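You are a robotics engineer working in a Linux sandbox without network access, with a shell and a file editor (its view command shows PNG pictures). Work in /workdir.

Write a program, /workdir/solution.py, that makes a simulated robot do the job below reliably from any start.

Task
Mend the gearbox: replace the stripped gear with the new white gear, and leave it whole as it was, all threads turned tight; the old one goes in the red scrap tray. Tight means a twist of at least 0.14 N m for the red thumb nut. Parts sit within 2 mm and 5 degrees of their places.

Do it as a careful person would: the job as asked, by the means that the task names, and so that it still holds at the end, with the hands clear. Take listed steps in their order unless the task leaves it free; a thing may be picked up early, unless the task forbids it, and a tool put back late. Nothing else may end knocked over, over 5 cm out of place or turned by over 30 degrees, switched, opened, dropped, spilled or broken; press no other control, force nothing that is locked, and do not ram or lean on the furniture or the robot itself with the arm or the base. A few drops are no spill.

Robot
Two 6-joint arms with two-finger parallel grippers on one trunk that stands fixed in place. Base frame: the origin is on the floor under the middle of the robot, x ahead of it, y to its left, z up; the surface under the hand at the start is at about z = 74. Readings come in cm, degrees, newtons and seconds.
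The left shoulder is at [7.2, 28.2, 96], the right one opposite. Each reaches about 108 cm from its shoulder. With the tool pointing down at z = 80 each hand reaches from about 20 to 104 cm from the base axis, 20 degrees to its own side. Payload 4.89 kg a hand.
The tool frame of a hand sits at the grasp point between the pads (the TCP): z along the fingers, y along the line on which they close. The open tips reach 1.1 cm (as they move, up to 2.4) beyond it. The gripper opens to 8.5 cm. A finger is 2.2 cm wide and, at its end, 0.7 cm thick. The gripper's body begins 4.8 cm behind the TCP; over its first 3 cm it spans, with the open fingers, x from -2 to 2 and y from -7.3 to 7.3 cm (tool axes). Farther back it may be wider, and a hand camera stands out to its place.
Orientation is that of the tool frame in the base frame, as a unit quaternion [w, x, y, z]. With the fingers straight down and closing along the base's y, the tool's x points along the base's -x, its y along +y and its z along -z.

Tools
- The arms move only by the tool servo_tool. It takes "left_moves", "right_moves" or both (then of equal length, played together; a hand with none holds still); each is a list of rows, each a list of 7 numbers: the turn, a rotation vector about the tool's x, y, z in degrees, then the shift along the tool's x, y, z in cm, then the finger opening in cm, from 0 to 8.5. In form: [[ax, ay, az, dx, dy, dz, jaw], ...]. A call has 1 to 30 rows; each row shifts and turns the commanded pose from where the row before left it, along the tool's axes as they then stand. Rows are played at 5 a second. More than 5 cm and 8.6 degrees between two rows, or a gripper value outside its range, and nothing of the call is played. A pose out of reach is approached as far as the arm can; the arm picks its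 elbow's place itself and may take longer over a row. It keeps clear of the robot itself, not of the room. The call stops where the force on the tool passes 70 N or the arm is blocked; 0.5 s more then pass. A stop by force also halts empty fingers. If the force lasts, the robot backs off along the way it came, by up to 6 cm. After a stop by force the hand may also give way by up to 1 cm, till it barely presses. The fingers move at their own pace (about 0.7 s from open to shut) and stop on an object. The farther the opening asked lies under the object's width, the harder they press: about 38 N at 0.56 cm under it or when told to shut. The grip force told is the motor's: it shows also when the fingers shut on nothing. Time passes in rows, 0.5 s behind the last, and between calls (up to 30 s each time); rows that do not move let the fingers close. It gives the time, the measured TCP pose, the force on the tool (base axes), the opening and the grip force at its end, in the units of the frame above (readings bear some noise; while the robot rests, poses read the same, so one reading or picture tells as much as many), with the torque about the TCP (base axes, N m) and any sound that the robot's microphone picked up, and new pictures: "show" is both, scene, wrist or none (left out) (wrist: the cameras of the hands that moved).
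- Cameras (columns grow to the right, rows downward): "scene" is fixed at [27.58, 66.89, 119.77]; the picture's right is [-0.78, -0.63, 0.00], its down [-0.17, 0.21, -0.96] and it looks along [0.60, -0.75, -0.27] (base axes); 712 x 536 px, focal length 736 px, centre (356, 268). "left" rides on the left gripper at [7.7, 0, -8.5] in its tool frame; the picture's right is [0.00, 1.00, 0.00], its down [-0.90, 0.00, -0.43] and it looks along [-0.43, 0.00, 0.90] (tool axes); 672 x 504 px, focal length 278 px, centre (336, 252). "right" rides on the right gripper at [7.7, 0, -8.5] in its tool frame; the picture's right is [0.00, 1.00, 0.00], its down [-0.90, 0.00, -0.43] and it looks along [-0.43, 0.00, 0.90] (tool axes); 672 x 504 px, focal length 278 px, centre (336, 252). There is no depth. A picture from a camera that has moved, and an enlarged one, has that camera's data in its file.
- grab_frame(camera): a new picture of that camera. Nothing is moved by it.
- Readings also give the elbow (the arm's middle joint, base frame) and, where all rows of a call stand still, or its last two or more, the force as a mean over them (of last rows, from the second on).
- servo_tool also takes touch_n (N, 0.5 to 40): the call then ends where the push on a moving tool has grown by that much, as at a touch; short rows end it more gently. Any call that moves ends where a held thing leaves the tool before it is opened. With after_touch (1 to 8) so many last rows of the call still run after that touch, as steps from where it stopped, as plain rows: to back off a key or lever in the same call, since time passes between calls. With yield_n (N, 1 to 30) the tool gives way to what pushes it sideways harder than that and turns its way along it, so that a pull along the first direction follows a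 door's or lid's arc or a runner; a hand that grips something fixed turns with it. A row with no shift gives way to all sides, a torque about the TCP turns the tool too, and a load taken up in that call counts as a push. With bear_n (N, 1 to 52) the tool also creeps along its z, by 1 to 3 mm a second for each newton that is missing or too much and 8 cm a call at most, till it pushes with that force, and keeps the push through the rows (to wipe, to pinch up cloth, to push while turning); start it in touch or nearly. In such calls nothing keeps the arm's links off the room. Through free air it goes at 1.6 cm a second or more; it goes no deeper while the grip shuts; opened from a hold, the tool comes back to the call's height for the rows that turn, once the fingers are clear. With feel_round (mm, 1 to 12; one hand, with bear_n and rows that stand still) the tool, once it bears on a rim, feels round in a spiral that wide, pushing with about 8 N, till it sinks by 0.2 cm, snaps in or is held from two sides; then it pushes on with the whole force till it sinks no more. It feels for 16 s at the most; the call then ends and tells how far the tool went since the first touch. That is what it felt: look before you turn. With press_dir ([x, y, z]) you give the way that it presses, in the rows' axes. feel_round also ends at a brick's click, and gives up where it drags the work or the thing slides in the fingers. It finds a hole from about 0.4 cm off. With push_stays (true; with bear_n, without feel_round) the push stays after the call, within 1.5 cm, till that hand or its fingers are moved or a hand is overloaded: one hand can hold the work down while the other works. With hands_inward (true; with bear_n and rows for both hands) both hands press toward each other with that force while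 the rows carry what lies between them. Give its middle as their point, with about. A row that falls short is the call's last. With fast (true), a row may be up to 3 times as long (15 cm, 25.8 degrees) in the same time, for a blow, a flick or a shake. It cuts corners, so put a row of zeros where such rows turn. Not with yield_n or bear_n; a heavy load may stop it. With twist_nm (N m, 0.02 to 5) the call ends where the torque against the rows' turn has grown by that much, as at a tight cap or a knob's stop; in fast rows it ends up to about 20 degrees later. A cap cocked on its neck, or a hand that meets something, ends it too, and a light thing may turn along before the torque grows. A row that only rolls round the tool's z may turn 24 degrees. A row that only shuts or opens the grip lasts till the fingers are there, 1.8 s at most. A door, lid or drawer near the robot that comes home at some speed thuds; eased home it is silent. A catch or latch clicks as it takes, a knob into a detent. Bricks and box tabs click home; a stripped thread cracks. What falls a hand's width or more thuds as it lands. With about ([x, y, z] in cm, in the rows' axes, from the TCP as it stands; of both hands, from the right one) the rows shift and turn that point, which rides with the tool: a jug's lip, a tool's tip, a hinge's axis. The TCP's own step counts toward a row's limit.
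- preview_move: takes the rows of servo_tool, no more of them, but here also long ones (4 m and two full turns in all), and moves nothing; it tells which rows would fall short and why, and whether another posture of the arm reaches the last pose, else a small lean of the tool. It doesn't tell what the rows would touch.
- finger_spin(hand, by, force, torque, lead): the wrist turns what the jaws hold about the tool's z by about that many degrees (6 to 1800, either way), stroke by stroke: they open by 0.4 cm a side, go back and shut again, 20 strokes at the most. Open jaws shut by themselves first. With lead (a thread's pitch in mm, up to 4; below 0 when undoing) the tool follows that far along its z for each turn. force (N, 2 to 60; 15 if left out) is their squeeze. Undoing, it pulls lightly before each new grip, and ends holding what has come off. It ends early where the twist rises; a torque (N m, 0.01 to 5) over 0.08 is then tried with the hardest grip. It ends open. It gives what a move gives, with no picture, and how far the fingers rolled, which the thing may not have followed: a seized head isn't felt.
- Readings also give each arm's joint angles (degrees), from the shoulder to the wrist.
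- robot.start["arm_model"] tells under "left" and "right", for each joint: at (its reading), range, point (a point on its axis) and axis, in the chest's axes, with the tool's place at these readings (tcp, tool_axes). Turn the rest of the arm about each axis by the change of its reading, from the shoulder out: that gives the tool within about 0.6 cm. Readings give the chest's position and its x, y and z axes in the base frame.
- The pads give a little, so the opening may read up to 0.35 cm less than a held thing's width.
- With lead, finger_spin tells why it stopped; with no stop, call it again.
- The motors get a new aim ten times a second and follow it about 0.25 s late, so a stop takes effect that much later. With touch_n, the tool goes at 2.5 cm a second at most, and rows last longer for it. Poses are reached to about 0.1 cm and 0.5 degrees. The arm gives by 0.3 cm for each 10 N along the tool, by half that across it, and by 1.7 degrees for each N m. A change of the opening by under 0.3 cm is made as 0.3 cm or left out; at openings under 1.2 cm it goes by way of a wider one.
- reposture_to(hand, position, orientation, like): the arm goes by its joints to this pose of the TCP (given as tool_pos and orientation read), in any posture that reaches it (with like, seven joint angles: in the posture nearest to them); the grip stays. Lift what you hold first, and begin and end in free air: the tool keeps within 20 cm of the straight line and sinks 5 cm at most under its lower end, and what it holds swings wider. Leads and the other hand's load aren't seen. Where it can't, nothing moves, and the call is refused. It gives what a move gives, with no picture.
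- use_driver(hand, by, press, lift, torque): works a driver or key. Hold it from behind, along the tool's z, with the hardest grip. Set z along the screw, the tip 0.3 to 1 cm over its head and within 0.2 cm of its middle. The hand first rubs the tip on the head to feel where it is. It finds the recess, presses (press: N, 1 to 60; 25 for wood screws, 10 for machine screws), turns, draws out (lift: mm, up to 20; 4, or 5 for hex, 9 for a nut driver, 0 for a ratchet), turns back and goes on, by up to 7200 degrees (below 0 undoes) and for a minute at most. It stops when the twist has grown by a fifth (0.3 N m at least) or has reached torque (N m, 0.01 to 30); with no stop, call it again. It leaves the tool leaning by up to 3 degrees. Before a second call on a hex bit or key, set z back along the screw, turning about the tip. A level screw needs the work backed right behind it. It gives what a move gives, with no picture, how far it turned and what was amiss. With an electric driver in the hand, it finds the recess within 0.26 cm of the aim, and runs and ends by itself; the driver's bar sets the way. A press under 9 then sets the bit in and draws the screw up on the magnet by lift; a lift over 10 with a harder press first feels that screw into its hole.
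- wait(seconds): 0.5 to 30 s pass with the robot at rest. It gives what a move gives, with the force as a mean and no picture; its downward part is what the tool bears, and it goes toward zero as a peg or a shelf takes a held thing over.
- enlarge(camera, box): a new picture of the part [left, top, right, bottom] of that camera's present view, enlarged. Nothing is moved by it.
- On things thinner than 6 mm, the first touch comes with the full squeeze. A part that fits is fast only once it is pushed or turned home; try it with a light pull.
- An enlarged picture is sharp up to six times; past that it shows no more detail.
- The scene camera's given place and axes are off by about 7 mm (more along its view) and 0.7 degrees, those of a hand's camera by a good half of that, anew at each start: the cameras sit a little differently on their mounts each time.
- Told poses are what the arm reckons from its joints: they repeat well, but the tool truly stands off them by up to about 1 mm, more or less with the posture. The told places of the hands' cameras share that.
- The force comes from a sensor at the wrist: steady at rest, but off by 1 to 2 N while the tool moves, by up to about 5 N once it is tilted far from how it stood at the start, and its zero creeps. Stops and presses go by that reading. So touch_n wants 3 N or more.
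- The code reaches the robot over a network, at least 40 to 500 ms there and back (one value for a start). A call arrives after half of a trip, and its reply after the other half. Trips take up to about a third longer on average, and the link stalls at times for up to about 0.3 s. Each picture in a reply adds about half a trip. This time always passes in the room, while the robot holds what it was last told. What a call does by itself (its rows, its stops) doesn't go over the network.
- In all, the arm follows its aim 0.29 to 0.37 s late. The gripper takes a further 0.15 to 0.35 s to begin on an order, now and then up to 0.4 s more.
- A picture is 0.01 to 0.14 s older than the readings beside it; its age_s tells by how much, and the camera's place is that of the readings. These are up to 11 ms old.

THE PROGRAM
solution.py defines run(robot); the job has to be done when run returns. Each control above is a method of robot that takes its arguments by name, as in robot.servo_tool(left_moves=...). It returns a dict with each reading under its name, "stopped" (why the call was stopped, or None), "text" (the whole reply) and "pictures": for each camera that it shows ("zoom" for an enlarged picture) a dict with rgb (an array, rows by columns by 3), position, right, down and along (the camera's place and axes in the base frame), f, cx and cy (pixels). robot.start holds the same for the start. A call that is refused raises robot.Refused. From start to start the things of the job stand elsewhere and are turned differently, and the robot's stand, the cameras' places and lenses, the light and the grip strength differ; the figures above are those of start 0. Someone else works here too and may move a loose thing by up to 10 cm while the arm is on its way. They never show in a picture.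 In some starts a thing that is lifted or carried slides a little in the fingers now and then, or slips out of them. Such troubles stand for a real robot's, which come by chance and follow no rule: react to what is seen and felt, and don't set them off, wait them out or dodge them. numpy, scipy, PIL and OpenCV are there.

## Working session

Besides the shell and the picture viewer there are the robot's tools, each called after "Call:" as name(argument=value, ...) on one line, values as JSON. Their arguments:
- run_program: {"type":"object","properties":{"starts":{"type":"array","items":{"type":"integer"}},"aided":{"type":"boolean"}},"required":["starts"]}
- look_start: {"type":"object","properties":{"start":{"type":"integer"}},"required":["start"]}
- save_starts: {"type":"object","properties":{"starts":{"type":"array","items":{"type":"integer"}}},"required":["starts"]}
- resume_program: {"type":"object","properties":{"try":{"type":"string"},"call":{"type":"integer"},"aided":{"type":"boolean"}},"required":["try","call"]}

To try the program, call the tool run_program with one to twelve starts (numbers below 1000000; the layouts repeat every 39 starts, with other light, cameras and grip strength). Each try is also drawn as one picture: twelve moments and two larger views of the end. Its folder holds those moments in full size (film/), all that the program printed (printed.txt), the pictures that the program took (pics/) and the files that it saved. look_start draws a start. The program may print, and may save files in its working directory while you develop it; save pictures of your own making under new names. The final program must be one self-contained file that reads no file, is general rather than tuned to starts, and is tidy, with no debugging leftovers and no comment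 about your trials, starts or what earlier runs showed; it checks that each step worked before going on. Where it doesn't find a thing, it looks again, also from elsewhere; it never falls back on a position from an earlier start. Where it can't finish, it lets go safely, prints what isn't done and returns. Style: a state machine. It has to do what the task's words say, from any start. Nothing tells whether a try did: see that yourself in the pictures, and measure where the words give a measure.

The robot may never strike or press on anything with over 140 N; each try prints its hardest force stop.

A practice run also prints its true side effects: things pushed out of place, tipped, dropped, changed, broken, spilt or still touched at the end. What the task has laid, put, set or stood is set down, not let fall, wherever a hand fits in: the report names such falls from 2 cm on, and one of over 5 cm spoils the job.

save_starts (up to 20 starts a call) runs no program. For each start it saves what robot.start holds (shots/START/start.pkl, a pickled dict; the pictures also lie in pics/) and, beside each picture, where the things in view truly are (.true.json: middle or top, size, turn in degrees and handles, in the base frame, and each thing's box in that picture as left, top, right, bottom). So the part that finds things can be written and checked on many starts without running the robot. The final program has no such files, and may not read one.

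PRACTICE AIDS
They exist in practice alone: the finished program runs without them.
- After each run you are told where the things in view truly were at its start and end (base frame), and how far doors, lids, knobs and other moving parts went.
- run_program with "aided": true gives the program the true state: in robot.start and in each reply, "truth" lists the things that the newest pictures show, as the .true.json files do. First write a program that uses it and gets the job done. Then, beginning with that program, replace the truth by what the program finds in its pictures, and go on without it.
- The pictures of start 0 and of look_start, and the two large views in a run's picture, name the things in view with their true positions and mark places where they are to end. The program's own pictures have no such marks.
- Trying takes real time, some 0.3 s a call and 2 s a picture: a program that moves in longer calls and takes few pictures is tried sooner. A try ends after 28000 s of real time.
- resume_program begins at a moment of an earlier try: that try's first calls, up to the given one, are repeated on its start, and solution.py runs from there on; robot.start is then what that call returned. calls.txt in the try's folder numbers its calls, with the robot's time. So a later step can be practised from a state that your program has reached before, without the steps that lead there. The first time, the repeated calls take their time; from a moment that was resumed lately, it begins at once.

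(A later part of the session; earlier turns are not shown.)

```bash
cd /workdir && ls && wc -l src/* dev/* && cat build.sh && cat src/a_vision.py
```

```text
build.sh
dev
lay.py
pics
runs
shots
solution.py
src
src_v1
start0
   581 src/a_vision.py
   214 src/b_arm.py
   701 src/c_job.py
    39 dev/cal0.py
    26 dev/calsim.py
    26 dev/dd.py
    52 dev/dims.py
    34 dev/dims2.py
    17 dev/dims3.py
    55 dev/drops.py
    66 dev/harness.py
     3 dev/lg.sh
    79 dev/lib0.py
    10 dev/mont.py
    23 dev/rect.py
    23 dev/resume.py
    14 dev/smoke.py
    19 dev/t1.py
    13 dev/t2.py
    26 dev/t3.py
    29 dev/t4.py
     6 dev/t4v.py
    25 dev/t5.py
    25 dev/vt.py
  2106 total
#!/bin/bash
cd /workdir
cat src/a_vision.py src/b_arm.py src/c_job.py > solution.py
[ "$1" = final ] || cat dev/harness.py "$@" >> solution.py
python -c "import ast;ast.parse(open('/workdir/solution.py').read())" && wc -l solution.py
"""Mend the gearbox: swap its stripped gear for the new white one.

The job is a state machine (class Job). It takes off the thumb nuts, the cover and
the gears, scraps the stripped gear, builds the box up again and tightens the nuts.
Things are found by fitting their known outlines to the edges in the hand cameras'
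pictures. Lengths are in cm, angles in degrees, poses are 4 x 4 matrices.
"""
import collections
import itertools

import cv2
import numpy as np
from scipy.optimize import least_squares
from scipy.spatial import cKDTree
from scipy.spatial.transform import Rotation

# ---------------------------------------------------------------- geometry

UP = np.array([0.0, 0.0, 1.0])


def pose(place=(0, 0, 0), yaw=0.0, turn=None):
    """A pose from a place and either a yaw or a rotation vector."""
    out = np.eye(4)
    out[:3, :3] = Rotation.from_rotvec(UP * yaw if turn is None else turn, degrees=True).as_matrix()
    out[:3, 3] = place
    return out


def shifted(frame, by):
    return pose(by) @ frame


def inverse(frame):
    return np.linalg.inv(frame)


def apply(frame, points):
    """Points carried by one pose, or by each of a stack of poses."""
    points = np.asarray(points, float)
    if points.ndim == 1:
        return frame[..., :3, :3] @ points + frame[..., :3, 3]
    return points @ np.swapaxes(frame[..., :3, :3], -1, -2) + frame[..., None, :3, 3]


def unit(vectors):
    return vectors / np.maximum(np.linalg.norm(vectors, axis=-1, keepdims=True), 1e-9)


def basis(first, second):
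    """Orthonormal axes as columns: along first, along what is left of second, and across both."""
    first = unit(first)
    across = unit(np.cross(first, second))
    return np.stack([first, np.cross(across, first), across], axis=-1)


def turn_of(frame):
    return Rotation.from_matrix(frame[:3, :3]).as_rotvec(degrees=True)


def yaw_of(frame):
    """The turn about the vertical that is left when the lean is taken out."""
    return np.degrees(np.arctan2(frame[1, 0] - frame[0, 1], frame[0, 0] + frame[1, 1]))


def tilt_of(frame):
    return np.degrees(np.arccos(np.clip(frame[2, 2], -1, 1)))


def wrap(angle):
    return (angle + 180.0) % 360.0 - 180.0


# ---------------------------------------------------------------- shapes


class Shape:
    """A thing's edges, the solids that can hide edges, and spots of known colour."""

    def __init__(self, radius=0.0, height=0.0, period=0.0):
        self.radius, self.height = radius, height
        self.period = period  # the yaw after which it looks the same; 0 if it always does
        self.round = period <= 30
        self.aspects = [(0, tilt, 0) for tilt in range(0, 181, 18)] if self.round else [(0, 0, 0)]
        self.middle = UP * height / 2
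        self.points, self.tangents = np.zeros((0, 3)), np.zeros((0, 3))
        self.boxes, self.drums, self.rods, self.spots = [], [], [], []

    def line(self, start, end, step):
        start, end = np.array(start, float), np.array(end, float)
        count = max(1, round(np.linalg.norm(end - start) / step))
        share = (np.arange(count)[:, None] + 0.5) / count
        self.points = np.vstack([self.points, start + share * (end - start)])
        self.tangents = np.vstack([self.tangents, np.tile(unit(end - start), (count, 1))])

    def loop(self, corners, z, step):
        for k, corner in enumerate(corners):
            self.line([*corners[k - 1], z], [*corner, z], step)

    def rectangle(self, xs, ys, z, step):
        self.loop([(xs[0], ys[0]), (xs[1], ys[0]), (xs[1], ys[1]), (xs[0], ys[1])], z, step)

    def ring(self, radius, z, count, x=0.0):
        angle = 2 * np.pi * (np.arange(count) + 0.5) / count
        cos, sin, zero = np.cos(angle), np.sin(angle), np.zeros(count)
        self.points = np.vstack([self.points, np.c_[x + radius * cos, radius * sin, zero + z]])
        self.tangents = np.vstack([self.tangents, np.c_[-sin, cos, zero]])

    def box(self, xs, ys, zs):
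        self.boxes.append(np.sort([xs, ys, zs]).T)

    def drum(self, radius, zs, x=0.0):
        self.drums.append((x, radius, zs))

    def flanks(self, radius, zs, count, x=0.0):
        """The two edges that a drum shows from any side."""
        self.rods.append((x, radius, np.linspace(*zs, count + 2)[1:-1]))

    def rod(self, radius, zs, count, x=0.0):
        self.drum(radius, zs, x)
        self.flanks(radius, zs, count, x)

    def add(self, other, place):
        """Take in another shape that stands on the x axis."""
        x, _, z = place
        self.points = np.vstack([self.points, other.points + place])
        self.tangents = np.vstack([self.tangents, other.tangents])
        self.boxes += [box + place for box in other.boxes]
        self.drums += [(at + x, radius, np.add(zs, z)) for at, radius, zs in other.drums]
        self.rods += [(at + x, radius, zs + z) for at, radius, zs in other.rods]

    def edges(self, eye):
        points, tangents = [self.points], [self.tangents]
        for x, radius, heights in self.rods:
            towards = np.arctan2(eye[1], eye[0] - x)
            spread = np.arccos(min(1.0, radius / max(np.hypot(eye[0] - x, eye[1]), 1e-6)))
            for angle in (towards - spread, towards + spread):
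                foot = np.array([x + radius * np.cos(angle), radius * np.sin(angle), 0])
                points.append(foot + heights[:, None] * UP)
                tangents.append(np.tile(UP, (len(heights), 1)))
        return np.vstack(points), np.vstack(tangents)

    def hides(self, points, eye, skin=0.02):
        """Which of the points lie behind one of the solids, as seen from the eye."""
        rays = eye - points
        rays[np.abs(rays) < 1e-9] = 1e-9
        hidden = np.zeros(len(points), bool)
        for low, high in self.boxes:
            cuts = np.sort([(low + skin - points) / rays, (high - skin - points) / rays], axis=0)
            hidden |= np.maximum(cuts[0].max(1), 0) < np.minimum(cuts[1].min(1), 1)
        for x, radius, zs in self.drums:
            start = points[:, :2] - [x, 0]
            a, b = (rays[:, :2] ** 2).sum(1), (rays[:, :2] * start).sum(1)
            half = np.sqrt(np.maximum(b * b - a * ((start ** 2).sum(1) - (radius - skin) ** 2), 0))
            cuts = np.sort((np.array([[zs[0] + skin], [zs[1] - skin]]) - points[:, 2]) / rays[:, 2], axis=0)
            hidden |= (np.maximum(cuts[0], (-b - half) / a).clip(0, None)
                       < np.minimum(cuts[1], (-b + half) / a).clip(None, 1))
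        return hidden

    def seen_from(self, eye):
        """The edge points and tangents that it shows to an eye, less those that crowd on each other."""
        points, tangents = self.edges(eye)
        seen = np.flatnonzero(~self.hides(points, eye))
        picture = unit(points[seen] - eye) @ basis(eye - self.middle, (0.3, 0.5, 0.1))[:, 1:] * np.linalg.norm(eye)
        seen = np.sort(seen[np.unique(np.rint(picture / 0.06) @ [1, 1j], return_index=True)[1]])
        return points[seen], tangents[seen]

    def hull(self):
        """Points all over the outside: the edges, their shadows on its base and half way down."""
        points = self.edges(np.array([0, 50.0, 50.0]))[0]
        if self.round:
            points = np.vstack([points, [point for _, point in circle_of_spots("", self.radius, 0.8, 24)]])
        return np.vstack([points, points * [1, 1, 0.5], points * [1, 1, 0]])

    def differs(self, frame, other, shift, turn):
        """Whether two of its poses are more than a shift or a turn apart."""
        change = inverse(other) @ frame
        angle = tilt_of(change) if self.round else np.linalg.norm(turn_of(change))
        return angle > turn or np.linalg.norm(apply(change, self.middle) - self.middle) > shift

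    def corners(self):
        return np.array([corner for box in self.boxes for corner in itertools.product(*box.T)])

    def distance(self, points):
        """How near the points come to the boxes."""
        return min(np.linalg.norm(points - points.clip(low, high), axis=1).min() for low, high in self.boxes)


# The gearbox's frame: the origin under the middle of the bed, x towards the motor.
STUD_X, MOTOR_X = 8.1, 5.8
SHAFT_X = {"first": 2.46, "second": -0.88, "output": -4.22}
SEAT_Z = {"first": 5.3, "second": 6.2, "output": 7.1, "cover": 8.2, "nut": 8.7}
SHAFT_TIP_Z, STUD_TIP_Z, HUB_TOP_Z = 8.9, 10.0, 10.7
BOARD_THICKNESS, TRAY_FLOOR = 1.2, 0.4


def circle_of_spots(colour, radius, z, count=6):
    angles = 2 * np.pi * np.arange(count) / count
    return [(colour, (radius * np.cos(a), radius * np.sin(a), z)) for a in angles]


def nut_shape():
    shape = Shape(1.1, 1.4, period=30)
    lobe = [(-4, 1.105), (4, 1.105), (9.5, 1.04), (15, 1.02), (20.5, 1.04)]
    corners = [(r * np.cos(np.radians(30 * k + a)), r * np.sin(np.radians(30 * k + a)))
               for k in range(12) for a, r in lobe]
    shape.loop(corners, 1.4, 0.06)
    shape.loop(corners, 0.4, 0.06)
    shape.ring(0.28, 1.4, 36)
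    shape.ring(0.28, 0.12, 30)
    shape.ring(0.41, 0.0, 45)
    shape.ring(0.65, 0.0, 70)
    shape.drum(1.04, (0.4, 1.4))
    shape.flanks(1.085, (0.4, 1.4), 16)
    shape.rod(0.65, (0.11, 0.45), 5)
    shape.spots = circle_of_spots("red", 0.85, 0.9, 12) + circle_of_spots("red", 0.53, 0.15, 4)
    return shape


def wheel_shape(height, colour):
    shape = Shape(2.55, height)
    shape.ring(2.217, 0.8, 150)
    shape.ring(2.217, 0.0, 150)
    shape.ring(0.36, 0.0, 45)
    shape.drum(2.5, (0, 0.8))
    shape.spots = circle_of_spots(colour, 1.65, 0.5)
    return shape


def gear_shape(colour):
    """A wheel with a pinion on top."""
    shape = wheel_shape(1.7, colour)
    shape.ring(0.718, 1.7, 65)
    shape.ring(0.26, 1.7, 40)
    shape.drum(0.95, (0.7, 1.7))
    return shape


def output_gear_shape():
    """A wheel with a long hub on top."""
    shape = wheel_shape(3.6, "yellow")
    shape.ring(0.65, 3.45, 40)
    shape.ring(0.5, 3.6, 40)
    shape.rod(0.65, (0.7, 3.45), 22)
    return shape


def cover_shape():
    shape = Shape(9.6, 1.5, period=360)
    for z in (0.0, 0.5):
        shape.rectangle((-9.32, 9.32), (-2.41, 2.41), z, 0.3)
        shape.ring(0.7, z, 40, SHAFT_X["output"])
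        for x in (-STUD_X, SHAFT_X["second"], SHAFT_X["first"], STUD_X):
            shape.ring(0.3, z, 20, x)
    shape.box((-9.32, 9.32), (-2.41, 2.41), (0, 0.5))
    for side in (-1, 1):
        shape.rectangle((-2.35, 3.88), (side * 2.02, side * 2.41), 1.5, 0.4)
        shape.box((-2.4, 3.95), (side * 2.02, side * 2.45), (0.4, 1.5))
    shape.spots = [("grey", (x, y, 0.5)) for x in (0.8, -6.2, 6.2) for y in (-1.2, 1.2)]
    shape.aspects += [(roll, 0, 0) for roll in (-25, 25, -55, 55, -155, 155, 180)] + [(0, -14, 0), (0, 14, 0)]
    return shape


def closed_box_shape():
    """The cover with the nuts on it and the output hub through it."""
    shape = Shape(9.6, 1.5, period=360)
    shape.add(cover_shape(), np.zeros(3))
    shape.spots = [("red", (x, y, 1.9)) for y in (0.6, -0.6) for x in (STUD_X, -STUD_X)]
    shape.spots += [("yellow", (SHAFT_X["output"], 0, 2.3)), ("grey", (0.8, 0, 0.5))]
    for x in (-STUD_X, STUD_X):
        shape.ring(1.07, 1.9, 40, x)
        shape.drum(1.07, (0.4, 1.9), x)
    shape.rod(0.65, (0.4, 2.35), 8, SHAFT_X["output"])
    return shape


def bed_shape():
    shape = Shape(9.8, 10.0, period=360)
    shape.rectangle((-9.3, 9.3), (-2.89, 2.89), 5.0, 0.3)
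    shape.box((-9.3, 9.3), (-2.89, 2.89), (0, 5.0))
    shape.ring(0.72, 6.08, 40, MOTOR_X)
    shape.drum(0.95, (5.0, 6.08), MOTOR_X)
    for x in (-STUD_X, STUD_X):
        shape.rod(0.6, (5.0, SEAT_Z["cover"]), 8, x)
        shape.ring(0.6, SEAT_Z["cover"], 30, x)
        shape.rod(0.247, (SEAT_Z["cover"], STUD_TIP_Z - 0.15), 10, x)
        shape.ring(0.15, STUD_TIP_Z, 10, x)
    for name, x in SHAFT_X.items():
        shape.ring(0.51, SEAT_Z[name], 20, x)
        shape.rod(0.25, (SEAT_Z[name], SHAFT_TIP_Z - 0.12), 6, x)
        shape.ring(0.25, SHAFT_TIP_Z - 0.12, 16, x)
        shape.ring(0.13, SHAFT_TIP_Z, 10, x)
    return shape


def board_shape():
    """The table, the board on it, the frame that holds the bed, and the board's pins and rests."""
    shape = Shape(period=360)
    shape.box((-60, 60), (-60, 60), (-30, -BOARD_THICKNESS))
    shape.box((-36, 36), (-23, 9.05), (-30, 0))
    shape.line((-36, 9.05, 0), (36, 9.05, 0), 0.3)
    blocks = [((-10.2, 10.2), (-3.9, 3.9))] + [((x - 0.5, x + 0.5), (-9, -3)) for x in (18, 29)]
    for xs, ys in blocks + [((x - 0.3, x + 0.3), (3.7, 4.3)) for x in (-17, 16, 25)]:
        shape.box(xs, ys, (-1, 0.9))
        shape.rectangle(xs, ys, 0.9, 0.3)
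    return shape


def tray_shape():
    shape = Shape(7.1, 2.2, period=180)
    for x, y, z in ((5.5, 4.5, 0.0), (5.5, 4.5, 2.2), (5.2, 4.2, 2.2), (5.2, 4.2, TRAY_FLOOR)):
        shape.rectangle((-x, x), (-y, y), z, 0.4)
    shape.box((-5.5, 5.5), (-4.5, 4.5), (0, TRAY_FLOOR))
    for side in (-1, 1):
        shape.box((-5.5, 5.5), (side * 4.2, side * 4.5), (0, 2.2))
        shape.box((side * 5.2, side * 5.5), (-4.5, 4.5), (0, 2.2))
    shape.spots = [("red", (x, y, 1.3)) for x in (-3.8, 3.8) for y in (0, -2.8, 2.8)]
    return shape


def finger_reach(opening):
    """How far the finger tips stand out beyond the TCP."""
    return np.sqrt(5.715 ** 2 - (opening / 2 - 0.53) ** 2) - 3.29


def hand_shape(opening):
    """The gripper in the hand's frame: the origin at the TCP, z towards the wrist."""
    shape, half, tip = Shape(), opening / 2 - 0.06, -finger_reach(opening) - 0.08
    for side in (-1, 1):
        shape.box((-1.2, 1.2), (side * half, side * (half + 0.9)), (tip, tip + 4.0))
        shape.box((-0.8, 0.8), (side * half, side * (half + 1.7)), (tip + 0.3, tip + 4.0))
        shape.box((-1.9, 1.9), (side * min(half, 2.2), side * (half + 2.8)), (tip + 3.7, 5.0))
        shape.box((-1.9, 1.9), (side * min(half, 1.5), side * (0.8 * half + 4.0)), (tip + 5.0, 5.0))
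        shape.box((-1.5, 1.5), (0, side * (0.3 * half + 6.1)), (4.8, 10.0))
    shape.box((-2.2, 2.2), (-4.2, 4.2), (4.8, 7.8))
    shape.box((-3.8, 3.8), (-4.2, 4.2), (7.8, 28.0))
    return shape


def hand_and_camera_shape(opening):
    shape = hand_shape(opening)
    shape.box((-9.9, 0), (-2.4, 2.4), (7.2, 13.0))
    shape.box((-11.3, 0), (-2.4, 2.4), (8.8, 13.0))
    return shape


NUT, COVER, BOARD = nut_shape(), cover_shape(), board_shape()

# ---------------------------------------------------------------- seeing

# name: (hue, how far from it, least and most saturation)
COLOURS = {"red": (2, 14, 0.45, 1), "green": (135, 45, 0.29, 1), "yellow": (43, 14, 0.63, 1),
           "tan": (40, 18, 0.2, 0.68), "grey": (0, 180, 0, 0.36)}
DIRECTIONS = 12


def told_camera(picture):
    camera = np.eye(4)
    camera[:3] = np.array([picture[key] for key in ("right", "down", "along", "position")]).T
    return camera


class View:
    """One picture, its camera, its edges, and the things known to be in the way."""

    def __init__(self, picture, camera, blockers):
        self.rgb = np.ascontiguousarray(picture["rgb"], np.uint8)
        self.told, self.camera = told_camera(picture), camera
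        self.focal = picture["f"]
        self.centre = np.array([picture["cx"], picture["cy"]]) - 0.5
        self.size = np.array(self.rgb.shape[1::-1])
        self.blockers = list(blockers)
        self.hsv = cv2.cvtColor(cv2.blur(self.rgb, (3, 3)).astype(np.float32) / 255, cv2.COLOR_RGB2HSV)
        self._find_edges()

    def _find_edges(self):
        logs = np.log(cv2.GaussianBlur(self.rgb.astype(np.float32), (0, 0), 1.1) + 25)
        dx, dy = (cv2.Scharr(logs, -1, *order, scale=1 / 32) for order in ((1, 0), (0, 1)))
        xx, yy, xy = (dx * dx).sum(2), (dy * dy).sum(2), (dx * dy).sum(2)
        strength = np.sqrt((xx + yy + np.hypot(xx - yy, 2 * xy)) / 2)
        angle = np.arctan2(2 * xy, xx - yy) / 2
        rows, cols = np.indices(strength.shape, np.float32)
        ahead, behind = (cv2.remap(strength, cols + s * np.cos(angle), rows + s * np.sin(angle),
                                   cv2.INTER_CUBIC, borderMode=cv2.BORDER_REPLICATE) for s in (1, -1))
        crest = (strength > ahead) & (strength >= behind) & (strength > max(0.015, 3 * np.median(strength)))
        offset = (ahead - behind)[crest] / (2 * (2 * strength - ahead - behind)[crest])
        normal = angle[crest]
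        self.edges = np.c_[cols[crest] + offset * np.cos(normal), rows[crest] + offset * np.sin(normal)]
        self.edge_tangents, self.edge_strengths = np.c_[-np.sin(normal), np.cos(normal)], strength[crest]
        self.tree = cKDTree(self._key(self.edges, normal))
        self.distances = np.stack([
            cv2.distanceTransform((~(crest & (np.cos(2 * (angle - k * np.pi / DIRECTIONS)) > 0.8))).astype(np.uint8),
                                  cv2.DIST_L2, 3) for k in range(DIRECTIONS)]).clip(0, 1000)

    @staticmethod
    def _key(pixels, normal):
        return np.c_[pixels, 4 * np.cos(2 * normal), 4 * np.sin(2 * normal)]

    def project(self, points):
        local = (points - self.camera[:3, 3]) @ self.camera[:3, :3]
        return self.centre + self.focal * local[..., :2] / np.maximum(local[..., 2:], 0.1)

    def rays(self, pixels):
        return unit(np.c_[(pixels - self.centre) / self.focal, np.ones(len(pixels))] @ self.camera[:3, :3].T)

    def on_plane(self, pixels, z):
        rays = self.rays(pixels)
        return self.camera[:3, 3] + rays * (z - self.camera[2, 3]) / np.minimum(rays[:, 2:], -0.05)

    def scale(self, point):
        """Pixels for each cm at a point."""
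        return self.focal / max((point - self.camera[:3, 3]) @ self.camera[:3, 2], 1.0)

    def within(self, pixels):
        return ((pixels > 2) & (pixels < self.size - 3)).all(-1)

    def cell(self, pixels):
        whole = np.rint(pixels).astype(int).clip(0, self.size - 1)
        return whole[..., 1], whole[..., 0]

    def shows(self, points):
        shown = self.within(self.project(points))
        for shape, frame in self.blockers:
            back = inverse(frame)
            shown &= ~shape.hides(apply(back, points), apply(back, self.camera[:3, 3]))
        return shown

    def has_colour(self, colour, cells=...):
        hue, width, least, most = COLOURS[colour]
        hues, saturations, values = np.moveaxis(self.hsv[cells], -1, 0)
        return (np.abs(wrap(hues - hue)) <= width) & (saturations >= least) & (saturations <= most) & (values > 0.08)

    def facing(self, shape, frame):
        """The edge points and tangents that the shape turns towards the camera, in its own frame."""
        return shape.seen_from(apply(inverse(frame), self.camera[:3, 3]))

    def outline(self, shape, frame):
        points, tangents = self.facing(shape, frame)
        shown = self.shows(apply(frame, points))
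        return points[shown], tangents[shown]

    def trace(self, frames, points, tangents):
        """Where edge points fall in the picture, and the angle of their normals."""
        pixels = self.project(apply(frames, points))
        along = self.project(apply(frames, points + 0.01 * tangents)) - pixels
        return pixels, np.arctan2(along[..., 0], -along[..., 1])

    def likeness(self, frames, points, tangents, width):
        """For each pose, the share of the outline that has a like edge within about width pixels."""
        pixels, normal = self.trace(frames, points, tangents)
        direction = np.rint(normal * DIRECTIONS / np.pi).astype(int) % DIRECTIONS
        distance = self.distances[(direction, *self.cell(pixels))]
        return (self.within(pixels) / (1 + (distance / width) ** 2)).mean(-1)

    def match(self, frame, points, tangents, width):
        """For each edge point: its normal, the way along it to the nearest like edge, and a weight."""
        pixels, angle = self.trace(frame, points, tangents)
        normal = np.c_[np.cos(angle), np.sin(angle)]
        if not len(self.edges):
            return normal, np.zeros(len(points)), np.zeros(len(points))
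        distance, nearest = self.tree.query(self._key(pixels, angle))
        miss = ((self.edges[nearest] - pixels) * normal).sum(1)
        return normal, miss, np.exp(-(miss / width) ** 2 / 2 - (distance / (width + 2.5)) ** 4 / 2)

    def share_in_sight(self, shape, frame):
        return self.shows(apply(frame, self.facing(shape, frame)[0])).mean()

    def colour_share(self, shape, frame):
        """The share of the shape's spots in sight that have their colour."""
        right = [self.has_colour(colour, self.cell(self.project(apply(frame, spot))))
                 for colour, spot in shape.spots if self.shows(apply(frame, [spot]))[0]]
        return np.mean(right or [0.0])


def fit(view, shape, guess, spread, axes=np.eye(3)):
    """The pose near a guess at which the shape's outline best lies on the picture's edges.

    spread is the doubt about the guess: three shifts along and three turns about the axes.
    Returns the pose and the share of the outline that was met.
    """
    spread = np.array(spread, float)
    pivot = apply(guess, shape.middle)

    def poses(steps):
        moves = np.atleast_2d(steps) * spread
        turns = Rotation.from_rotvec(moves[:, 3:] @ axes.T, degrees=True).as_matrix()
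        out = np.tile(guess, (len(moves), 1, 1))
        out[:, :3, :3] = turns @ guess[:3, :3]
        out[:, :3, 3] = pivot + turns @ (guess[:3, 3] - pivot) + moves[:, :3] @ axes.T
        return out

    def settle(step, widths):
        points, tangents = view.outline(shape, poses(step)[0])
        if len(points) < 30:
            return 0.0, step
        for width in widths:
            frames = poses(np.vstack([step, step + 0.01 * np.eye(6)]))
            normal, miss, weight = view.match(frames[0], points, tangents, width)
            pixels = view.project(apply(frames, points))
            slope = ((pixels[1:] - pixels[0]) * normal).sum(-1) / 0.01
            pull = slope * weight / width ** 2
            step = step + np.linalg.solve(pull @ slope.T + 2 * np.eye(6), pull @ miss - 2 * step)
        return view.match(poses(step)[0], points, tangents, widths[-1])[2].mean(), step

    points, tangents = view.outline(shape, guess)
    if len(points) < 30:
        return guess, 0.0
    dice = np.random.default_rng(0)
    some = dice.permutation(len(points))[:90]
    width = max(1.5, 0.2 * view.scale(pivot) * spread[:3].max())
    steps = dice.normal(size=(3000, 6))
    steps[0] = 0
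    steps = steps[np.argsort(-view.likeness(poses(steps), points[some], tangents[some], width))[:40]]
    for reach in (0.4, 0.25, 0.15, 0.08):
        width = max(1.5, 0.6 * width)
        brood = steps + reach * dice.normal(size=(30, *steps.shape)) * np.linspace(0, 1, 30)[:, None, None]
        scores = view.likeness(poses(brood.reshape(-1, 6)), points[some], tangents[some], width).reshape(30, -1)
        steps = brood[scores.argmax(0), np.arange(len(steps))][np.argsort(-scores.max(0))]
    trials = [settle(step, (4, 3, 2, 1.5, 1, 1)) for step in [np.zeros(6), *steps[:14]]]
    _, step = max(trials, key=lambda trial: trial[0] - 0.002 * trial[1] @ trial[1])
    score, step = settle(step, (2, 1.5, 1, 1, 1, 1))
    return poses(step)[0], score


def search(view, shape, heights, allowed):
    """Rough poses, best first, at which the shape may lie with its middle at one of the heights.

    In each of its aspects, some points of its outline are tried on each of the picture's stronger
    edges. allowed tells for an array of middles which of them come into question.
    """
    masks = {colour: view.has_colour(colour) for colour in dict(shape.spots)}
    coloured = cv2.dilate(np.any(list(masks.values()), axis=0).astype(np.uint8), np.ones((7, 7)))
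    strong = np.flatnonzero(coloured[view.cell(view.edges)])
    strong = strong[np.argsort(-view.edge_strengths[strong])[:9000:2]]
    pixels, steps = np.tile(view.edges[strong], (2, 1)), np.kron([[1], [-1]], view.edge_tangents[strong])
    rays = view.rays(pixels)
    towards = -rays if shape.round else np.tile(UP, (len(rays), 1))
    axes = basis(towards, np.cross(np.cross(rays, view.rays(pixels + steps)), towards))
    found = []
    for aspect in shape.aspects:
        eye = pose(turn=aspect)[:3, 2]
        points, tangents = shape.seen_from(shape.middle + 30 * eye)
        some = np.linspace(0, len(points) - 1, 48).astype(int)
        for anchor, z in itertools.product(some[::6], heights):
            frames = np.tile(np.eye(4), (len(pixels), 1, 1))
            frames[:, :3, :3] = axes @ basis(eye, tangents[anchor]).T
            rise = frames[:, 2:3, :3] @ (points[anchor] - shape.middle)
            frames[:, :3, 3] = view.on_plane(pixels, z + rise) - apply(frames, points[anchor])
            frames = frames[allowed(apply(frames, shape.middle))]
            right = [masks[colour][view.cell(view.project(apply(frames, spot)))] for colour, spot in shape.spots]
            frames = frames[np.mean(right, axis=0) > 0.65]
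            for chosen, count in ((some[1::4], 300), (some, 20)):
                scores = view.likeness(frames, points[chosen], tangents[chosen], 1.3 + view.focal / 500)
                best = np.argsort(-scores)[:count]
                frames = frames[best]
            found += zip(scores[best], frames)
    return [frame for score, frame in sorted(found, key=lambda item: -item[0]) if score > 0.3]


def distinct(shape, frames, count, shift, turn):
    """The first poses of the shape that differ from each other by such a shift or such a turn."""
    chosen = []
    for frame in frames:
        if all(shape.differs(frame, other, shift, turn) for other in chosen):
            chosen.append(frame)
        if len(chosen) == count:
            break
    return chosen


def identify(view, shape, guesses):
    """Of the fits near the guesses, the pose that explains the most edges, and its score."""
    def evidence(result):
        frame, score = result
        length = len(view.outline(shape, frame)[0]) * view.scale(frame[:3, 3])
        return (score * np.sqrt(view.colour_share(shape, frame)) - 0.45) * length

    spread = [0.6, 0.12, 0.12, {0: 8, 30: 10}.get(shape.period, 2), 7, 7]
    results = [fit(view, shape, guess, spread, basis(guess[:3, 3] - view.camera[:3, 3], view.camera[:3, 0]))
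               for guess in guesses]
    return max(results, key=evidence)
```

```bash
cd /workdir && cat src/b_arm.py
```

```text
# ---------------------------------------------------------------- arms

TOOL_TO_HAND = pose(turn=(0, 180, 0))
WIDE_OPEN, SHUT = 8.5, 0.0
SLACK = 1.0  # how much wider than a part the fingers open


class Trouble(Exception):
    """A step did not work out; the job may look again and retry it."""


class Arm:
    """One arm with its gripper and its camera. All poses are those of the hand's frame."""

    def __init__(self, robot, side):
        self.robot, self.side = robot, side
        self.load, self.grip, self.width = None, np.eye(4), 0.0  # the held part, its pose in the hand, its width
        self._read(robot.start)
        self.aim, self.jaw = self.hand, min(self.opening, WIDE_OPEN)

        self.lens = robot.start["pictures"][side]
        self.mount = inverse(self.hand) @ told_camera(self.lens)
        self.mount_error, self.camera_shift = np.eye(4), np.zeros(3)

        model = robot.start["arm_model"][side]
        joints, axes = np.array(model["point"]), np.array(model["axis"])
        self.shoulder = joints[0] + robot.start["chest position"]
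        self.span = np.linalg.norm(np.cross(joints[[3, 4]] - joints[[1, 3]], axes[1]), axis=1).sum()
        self.side_offset = (joints[6] - joints[0]) @ axes[1]
        self.wrist_link = abs((joints[6] - joints[4]) @ axes[5])
        self.hand_length = abs((joints[5] - model["tcp"]) @ axes[6])

    def _read(self, reply):
        w, x, y, z = reply[f"{self.side}_orientation"]
        turn = Rotation.from_quat([x, y, z, w]).as_rotvec(degrees=True)
        self.hand = pose(reply[f"{self.side}_tool_pos"], turn=turn) @ TOOL_TO_HAND
        self.opening = reply[f"{self.side}_opening"]
        self.force = np.array(reply.get(f"{self.side}_mean force", reply[f"{self.side}_wrist_force"]))
        self.twist = reply[f"{self.side}_wrist_torque"][2]

    # Reach

    def _posture(self, hand):
        """The arm's heading at a pose, and how far upper arm and forearm have to stretch."""
        wrist = apply(hand, UP * self.hand_length) - self.shoulder
        sine = np.clip(self.side_offset / np.hypot(*wrist[:2]), -1, 1)
        heading = np.arctan2(wrist[1], wrist[0]) - np.arcsin(sine)
        across = np.array([-np.sin(heading), np.cos(heading), 0])
        stretch = wrist - self.side_offset * across - self.wrist_link * unit(np.cross(across, hand[:3, 2]))
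        return np.degrees(heading), np.linalg.norm(stretch)

    def spare_reach(self, hand):
        return self.span - 0.2 - self._posture(hand)[1]

    def heading(self, hand):
        return self._posture(hand)[0]

    def wrist_roll(self, hand):
        return wrap(yaw_of(hand) - self.heading(hand))

    def reaches(self, hand):
        return self.spare_reach(hand) > 0 and abs(self.wrist_roll(hand)) < 168 - tilt_of(hand) / 4

    def within_reach(self, hand):
        """The pose, drawn towards the shoulder as far as it takes to reach it with ease."""
        inwards = unit((self.shoulder - hand[:3, 3]) * [1, 1, 0])
        options = [shifted(hand, by * inwards) for by in range(40)]
        return next((option for option in options if self.spare_reach(option) > 1), options[-1])

    # Moving

    def play(self, waypoints, **guard):
        """Go through (pose, jaw) pairs, one row each. Returns whether the guard ended the move."""
        for first in range(0, len(waypoints), 30):
            rows, start, aim = [], self.aim, self.aim
            for goal, jaw in waypoints[first:first + 30]:
                step = TOOL_TO_HAND @ inverse(aim) @ goal @ TOOL_TO_HAND
                rows.append(np.round([*turn_of(step), *step[:3, 3], jaw], 4).tolist())
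                aim = goal
            try:
                reply = self.robot.servo_tool(**{f"{self.side}_moves": rows}, **guard)
            except self.robot.Refused as refusal:
                raise Trouble(f"a move was refused: {refusal}") from refusal
            self._read(reply)
            self.jaw, stop = jaw, reply["stopped"] or ""
            self._reckon_aim(aim, not stop and np.linalg.norm((aim - start)[:2, 3]) > 2)
            if self.load and jaw == SHUT and ("left the tool" in stop or not self.feels_width()):
                part, self.load = self.load, None
                part.pose = self.hand @ self.grip
                raise Trouble(f"the {part.name} left the fingers")
            if stop:
                if not guard or "asked" not in stop:
                    raise Trouble(stop)
                return True
        return False

    def _reckon_aim(self, aim, moved_freely):
        """Rows add up on the commanded pose, which is not told: keep its estimate near the readings."""
        trust = 0.7 if moved_freely else 1.0
        shift = np.clip(trust * (aim - self.hand)[:3, 3], -0.09, 0.09)
        turn = np.clip(trust * turn_of(inverse(self.hand) @ aim), -0.45, 0.45)
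        self.aim = shifted(self.hand, shift) @ pose(turn=turn)

    def pause(self, at, jaw, rows=2):
        return [(at, jaw)] * rows

    def rolling(self, start, by, jaw, step=24):
        count = int(np.ceil(abs(by) / step))
        return [(start @ pose(yaw=by * k / count), jaw) for k in range(1, count + 1)]

    def move(self, goal, jaw=None, step=4.5, **guard):
        """Go straight to a pose, turning the way that the wrist allows."""
        jaw = self.jaw if jaw is None else jaw
        ends = []
        for frame in (self.aim, goal):
            yaw = self.heading(frame) + self.wrist_roll(frame)
            ends.append(np.r_[frame[:3, 3], turn_of(frame @ pose(yaw=-yaw)), yaw])
        way = ends[1] - ends[0]
        count = int(max(np.linalg.norm(way[:3]) / step, np.linalg.norm(way[3:6]) / 4)) + 1
        ahead = way[6] - np.clip(way[6], -6 * count, 6 * count)
        ends[0][6] += ahead
        waypoints = self.rolling(self.aim, ahead, jaw, step=20)
        waypoints += [(pose(at[:3], turn=at[3:6]) @ pose(yaw=at[6]), jaw) for at in np.linspace(*ends, count + 1)[1:]]
        stopped = self.play(waypoints + self.pause(goal, jaw), **guard)
        if not stopped and np.linalg.norm((self.hand - goal)[:3, 3]) > 0.7:
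            raise Trouble(f"the {self.side} hand fell short of its goal")
        return stopped

    def travel(self, goal, clear_z, jaw=None):
        """Rise till fingers and load are above clear_z, go across, and come down to a pose."""
        swinging = tilt_of(self.aim) + tilt_of(goal) > 30
        start, end = (self.raised(frame, clear_z, swinging) for frame in (self.aim, goal))
        if start[2, 3] > self.aim[2, 3] + 0.3:
            self.move(start, step=3)
        self.move(end, jaw)
        if end[2, 3] > goal[2, 3]:
            self.move(goal, step=3)

    def underside(self):
        """Points of the fingers and the load, in the hand's frame."""
        points = hand_shape(self.opening).corners()
        points = points[points[:, 2] < 0]
        return np.vstack([points, apply(self.grip, self.load.shape.hull())]) if self.load else points

    def raised(self, hand, clear_z, swinging=False):
        points = self.underside()
        lowest = hand[2, 3] - np.linalg.norm(points, axis=1).max() if swinging else apply(hand, points)[:, 2].min()
        return shifted(hand, UP * max(0.0, clear_z - lowest))

    # Holding

    def feels_width(self):
        return -0.45 < self.opening - self.width < 0.35

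    def take(self, part, width):
        self.width = width
        self.play(self.pause(self.aim, SHUT, 3))
        if not self.feels_width():
            self.release()
            raise Trouble(f"the fingers did not close on the {part.name}")
        self.load, self.grip = part, inverse(self.hand) @ part.pose

    def release(self):
        self.load = None
        self.play(self.pause(self.aim, self.width + SLACK, 1))

    def holding(self, frame):
        """The hand's pose that puts its load at a pose."""
        return frame @ inverse(self.grip)

    def mean_twist(self, readings=4):
        twists = [self.twist]
        while len(twists) < readings:
            self._read(self.robot.wait(seconds=0.5))
            twists.append(self.twist)
        return np.mean(twists)

    # Seeing

    def view(self, middle=None, radius=0.0, blockers=()):
        """A picture of all that the camera sees, or an enlarged one of a ball."""
        if middle is None:
            picture = self.robot.grab_frame(camera=self.side)["pictures"][self.side]
        else:
            local = apply(inverse(self.hand @ self.mount @ self.mount_error), middle)
            scale, size = self.lens["f"] / max(local[2], 1.0), np.array(self.lens["rgb"].shape[1::-1])
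            half = np.rint(size * np.clip(scale * radius / size[1], 1 / 12, 1 / 2))
            centre = np.rint(local[:2] * scale + [self.lens["cx"], self.lens["cy"]]).clip(half, size - half)
            box = [int(edge) for edge in (*(centre - half), *(centre + half))]
            picture = self.robot.enlarge(camera=self.side, box=box)["pictures"]["zoom"]
        camera = shifted(told_camera(picture), self.camera_shift) @ self.mount_error
        return View(picture, camera, [(hand_shape(self.opening), self.hand), *blockers])

    def calibrate(self, sightings, guess):
        """Find how the camera truly sits from sightings of one point; returns that point.

        A sighting is the hand's pose, the camera's told pose and the point in the camera's frame.
        """
        def misses(unknown):
            error, point = pose(unknown[:3], turn=unknown[3:6]), guess + unknown[6:]
            rows = [unknown[:6] / 0.5, unknown[6:] / 2]
            for _, told, seen in sightings:
                miss, ray = apply(inverse(told @ error), point) - seen, unit(seen)
                rows += [np.cross(miss, ray) / 0.02, [miss @ ray / 0.2]]
            return np.concatenate(rows)

        best = least_squares(misses, np.zeros(9), loss="soft_l1", f_scale=2).x
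        self.mount_error = pose(best[:3], turn=best[3:6])
        lever = np.vstack([np.c_[-np.eye(3), hand[:3, :3]] for hand, _, _ in sightings] + [0.3 * np.eye(3, 6)])
        apart = np.concatenate([(told - hand)[:3, 3] for hand, told, _ in sightings] + [np.zeros(3)])
        self.camera_shift = np.linalg.lstsq(lever, apart, rcond=None)[0][:3]
        return guess + best[6:] + self.camera_shift
```

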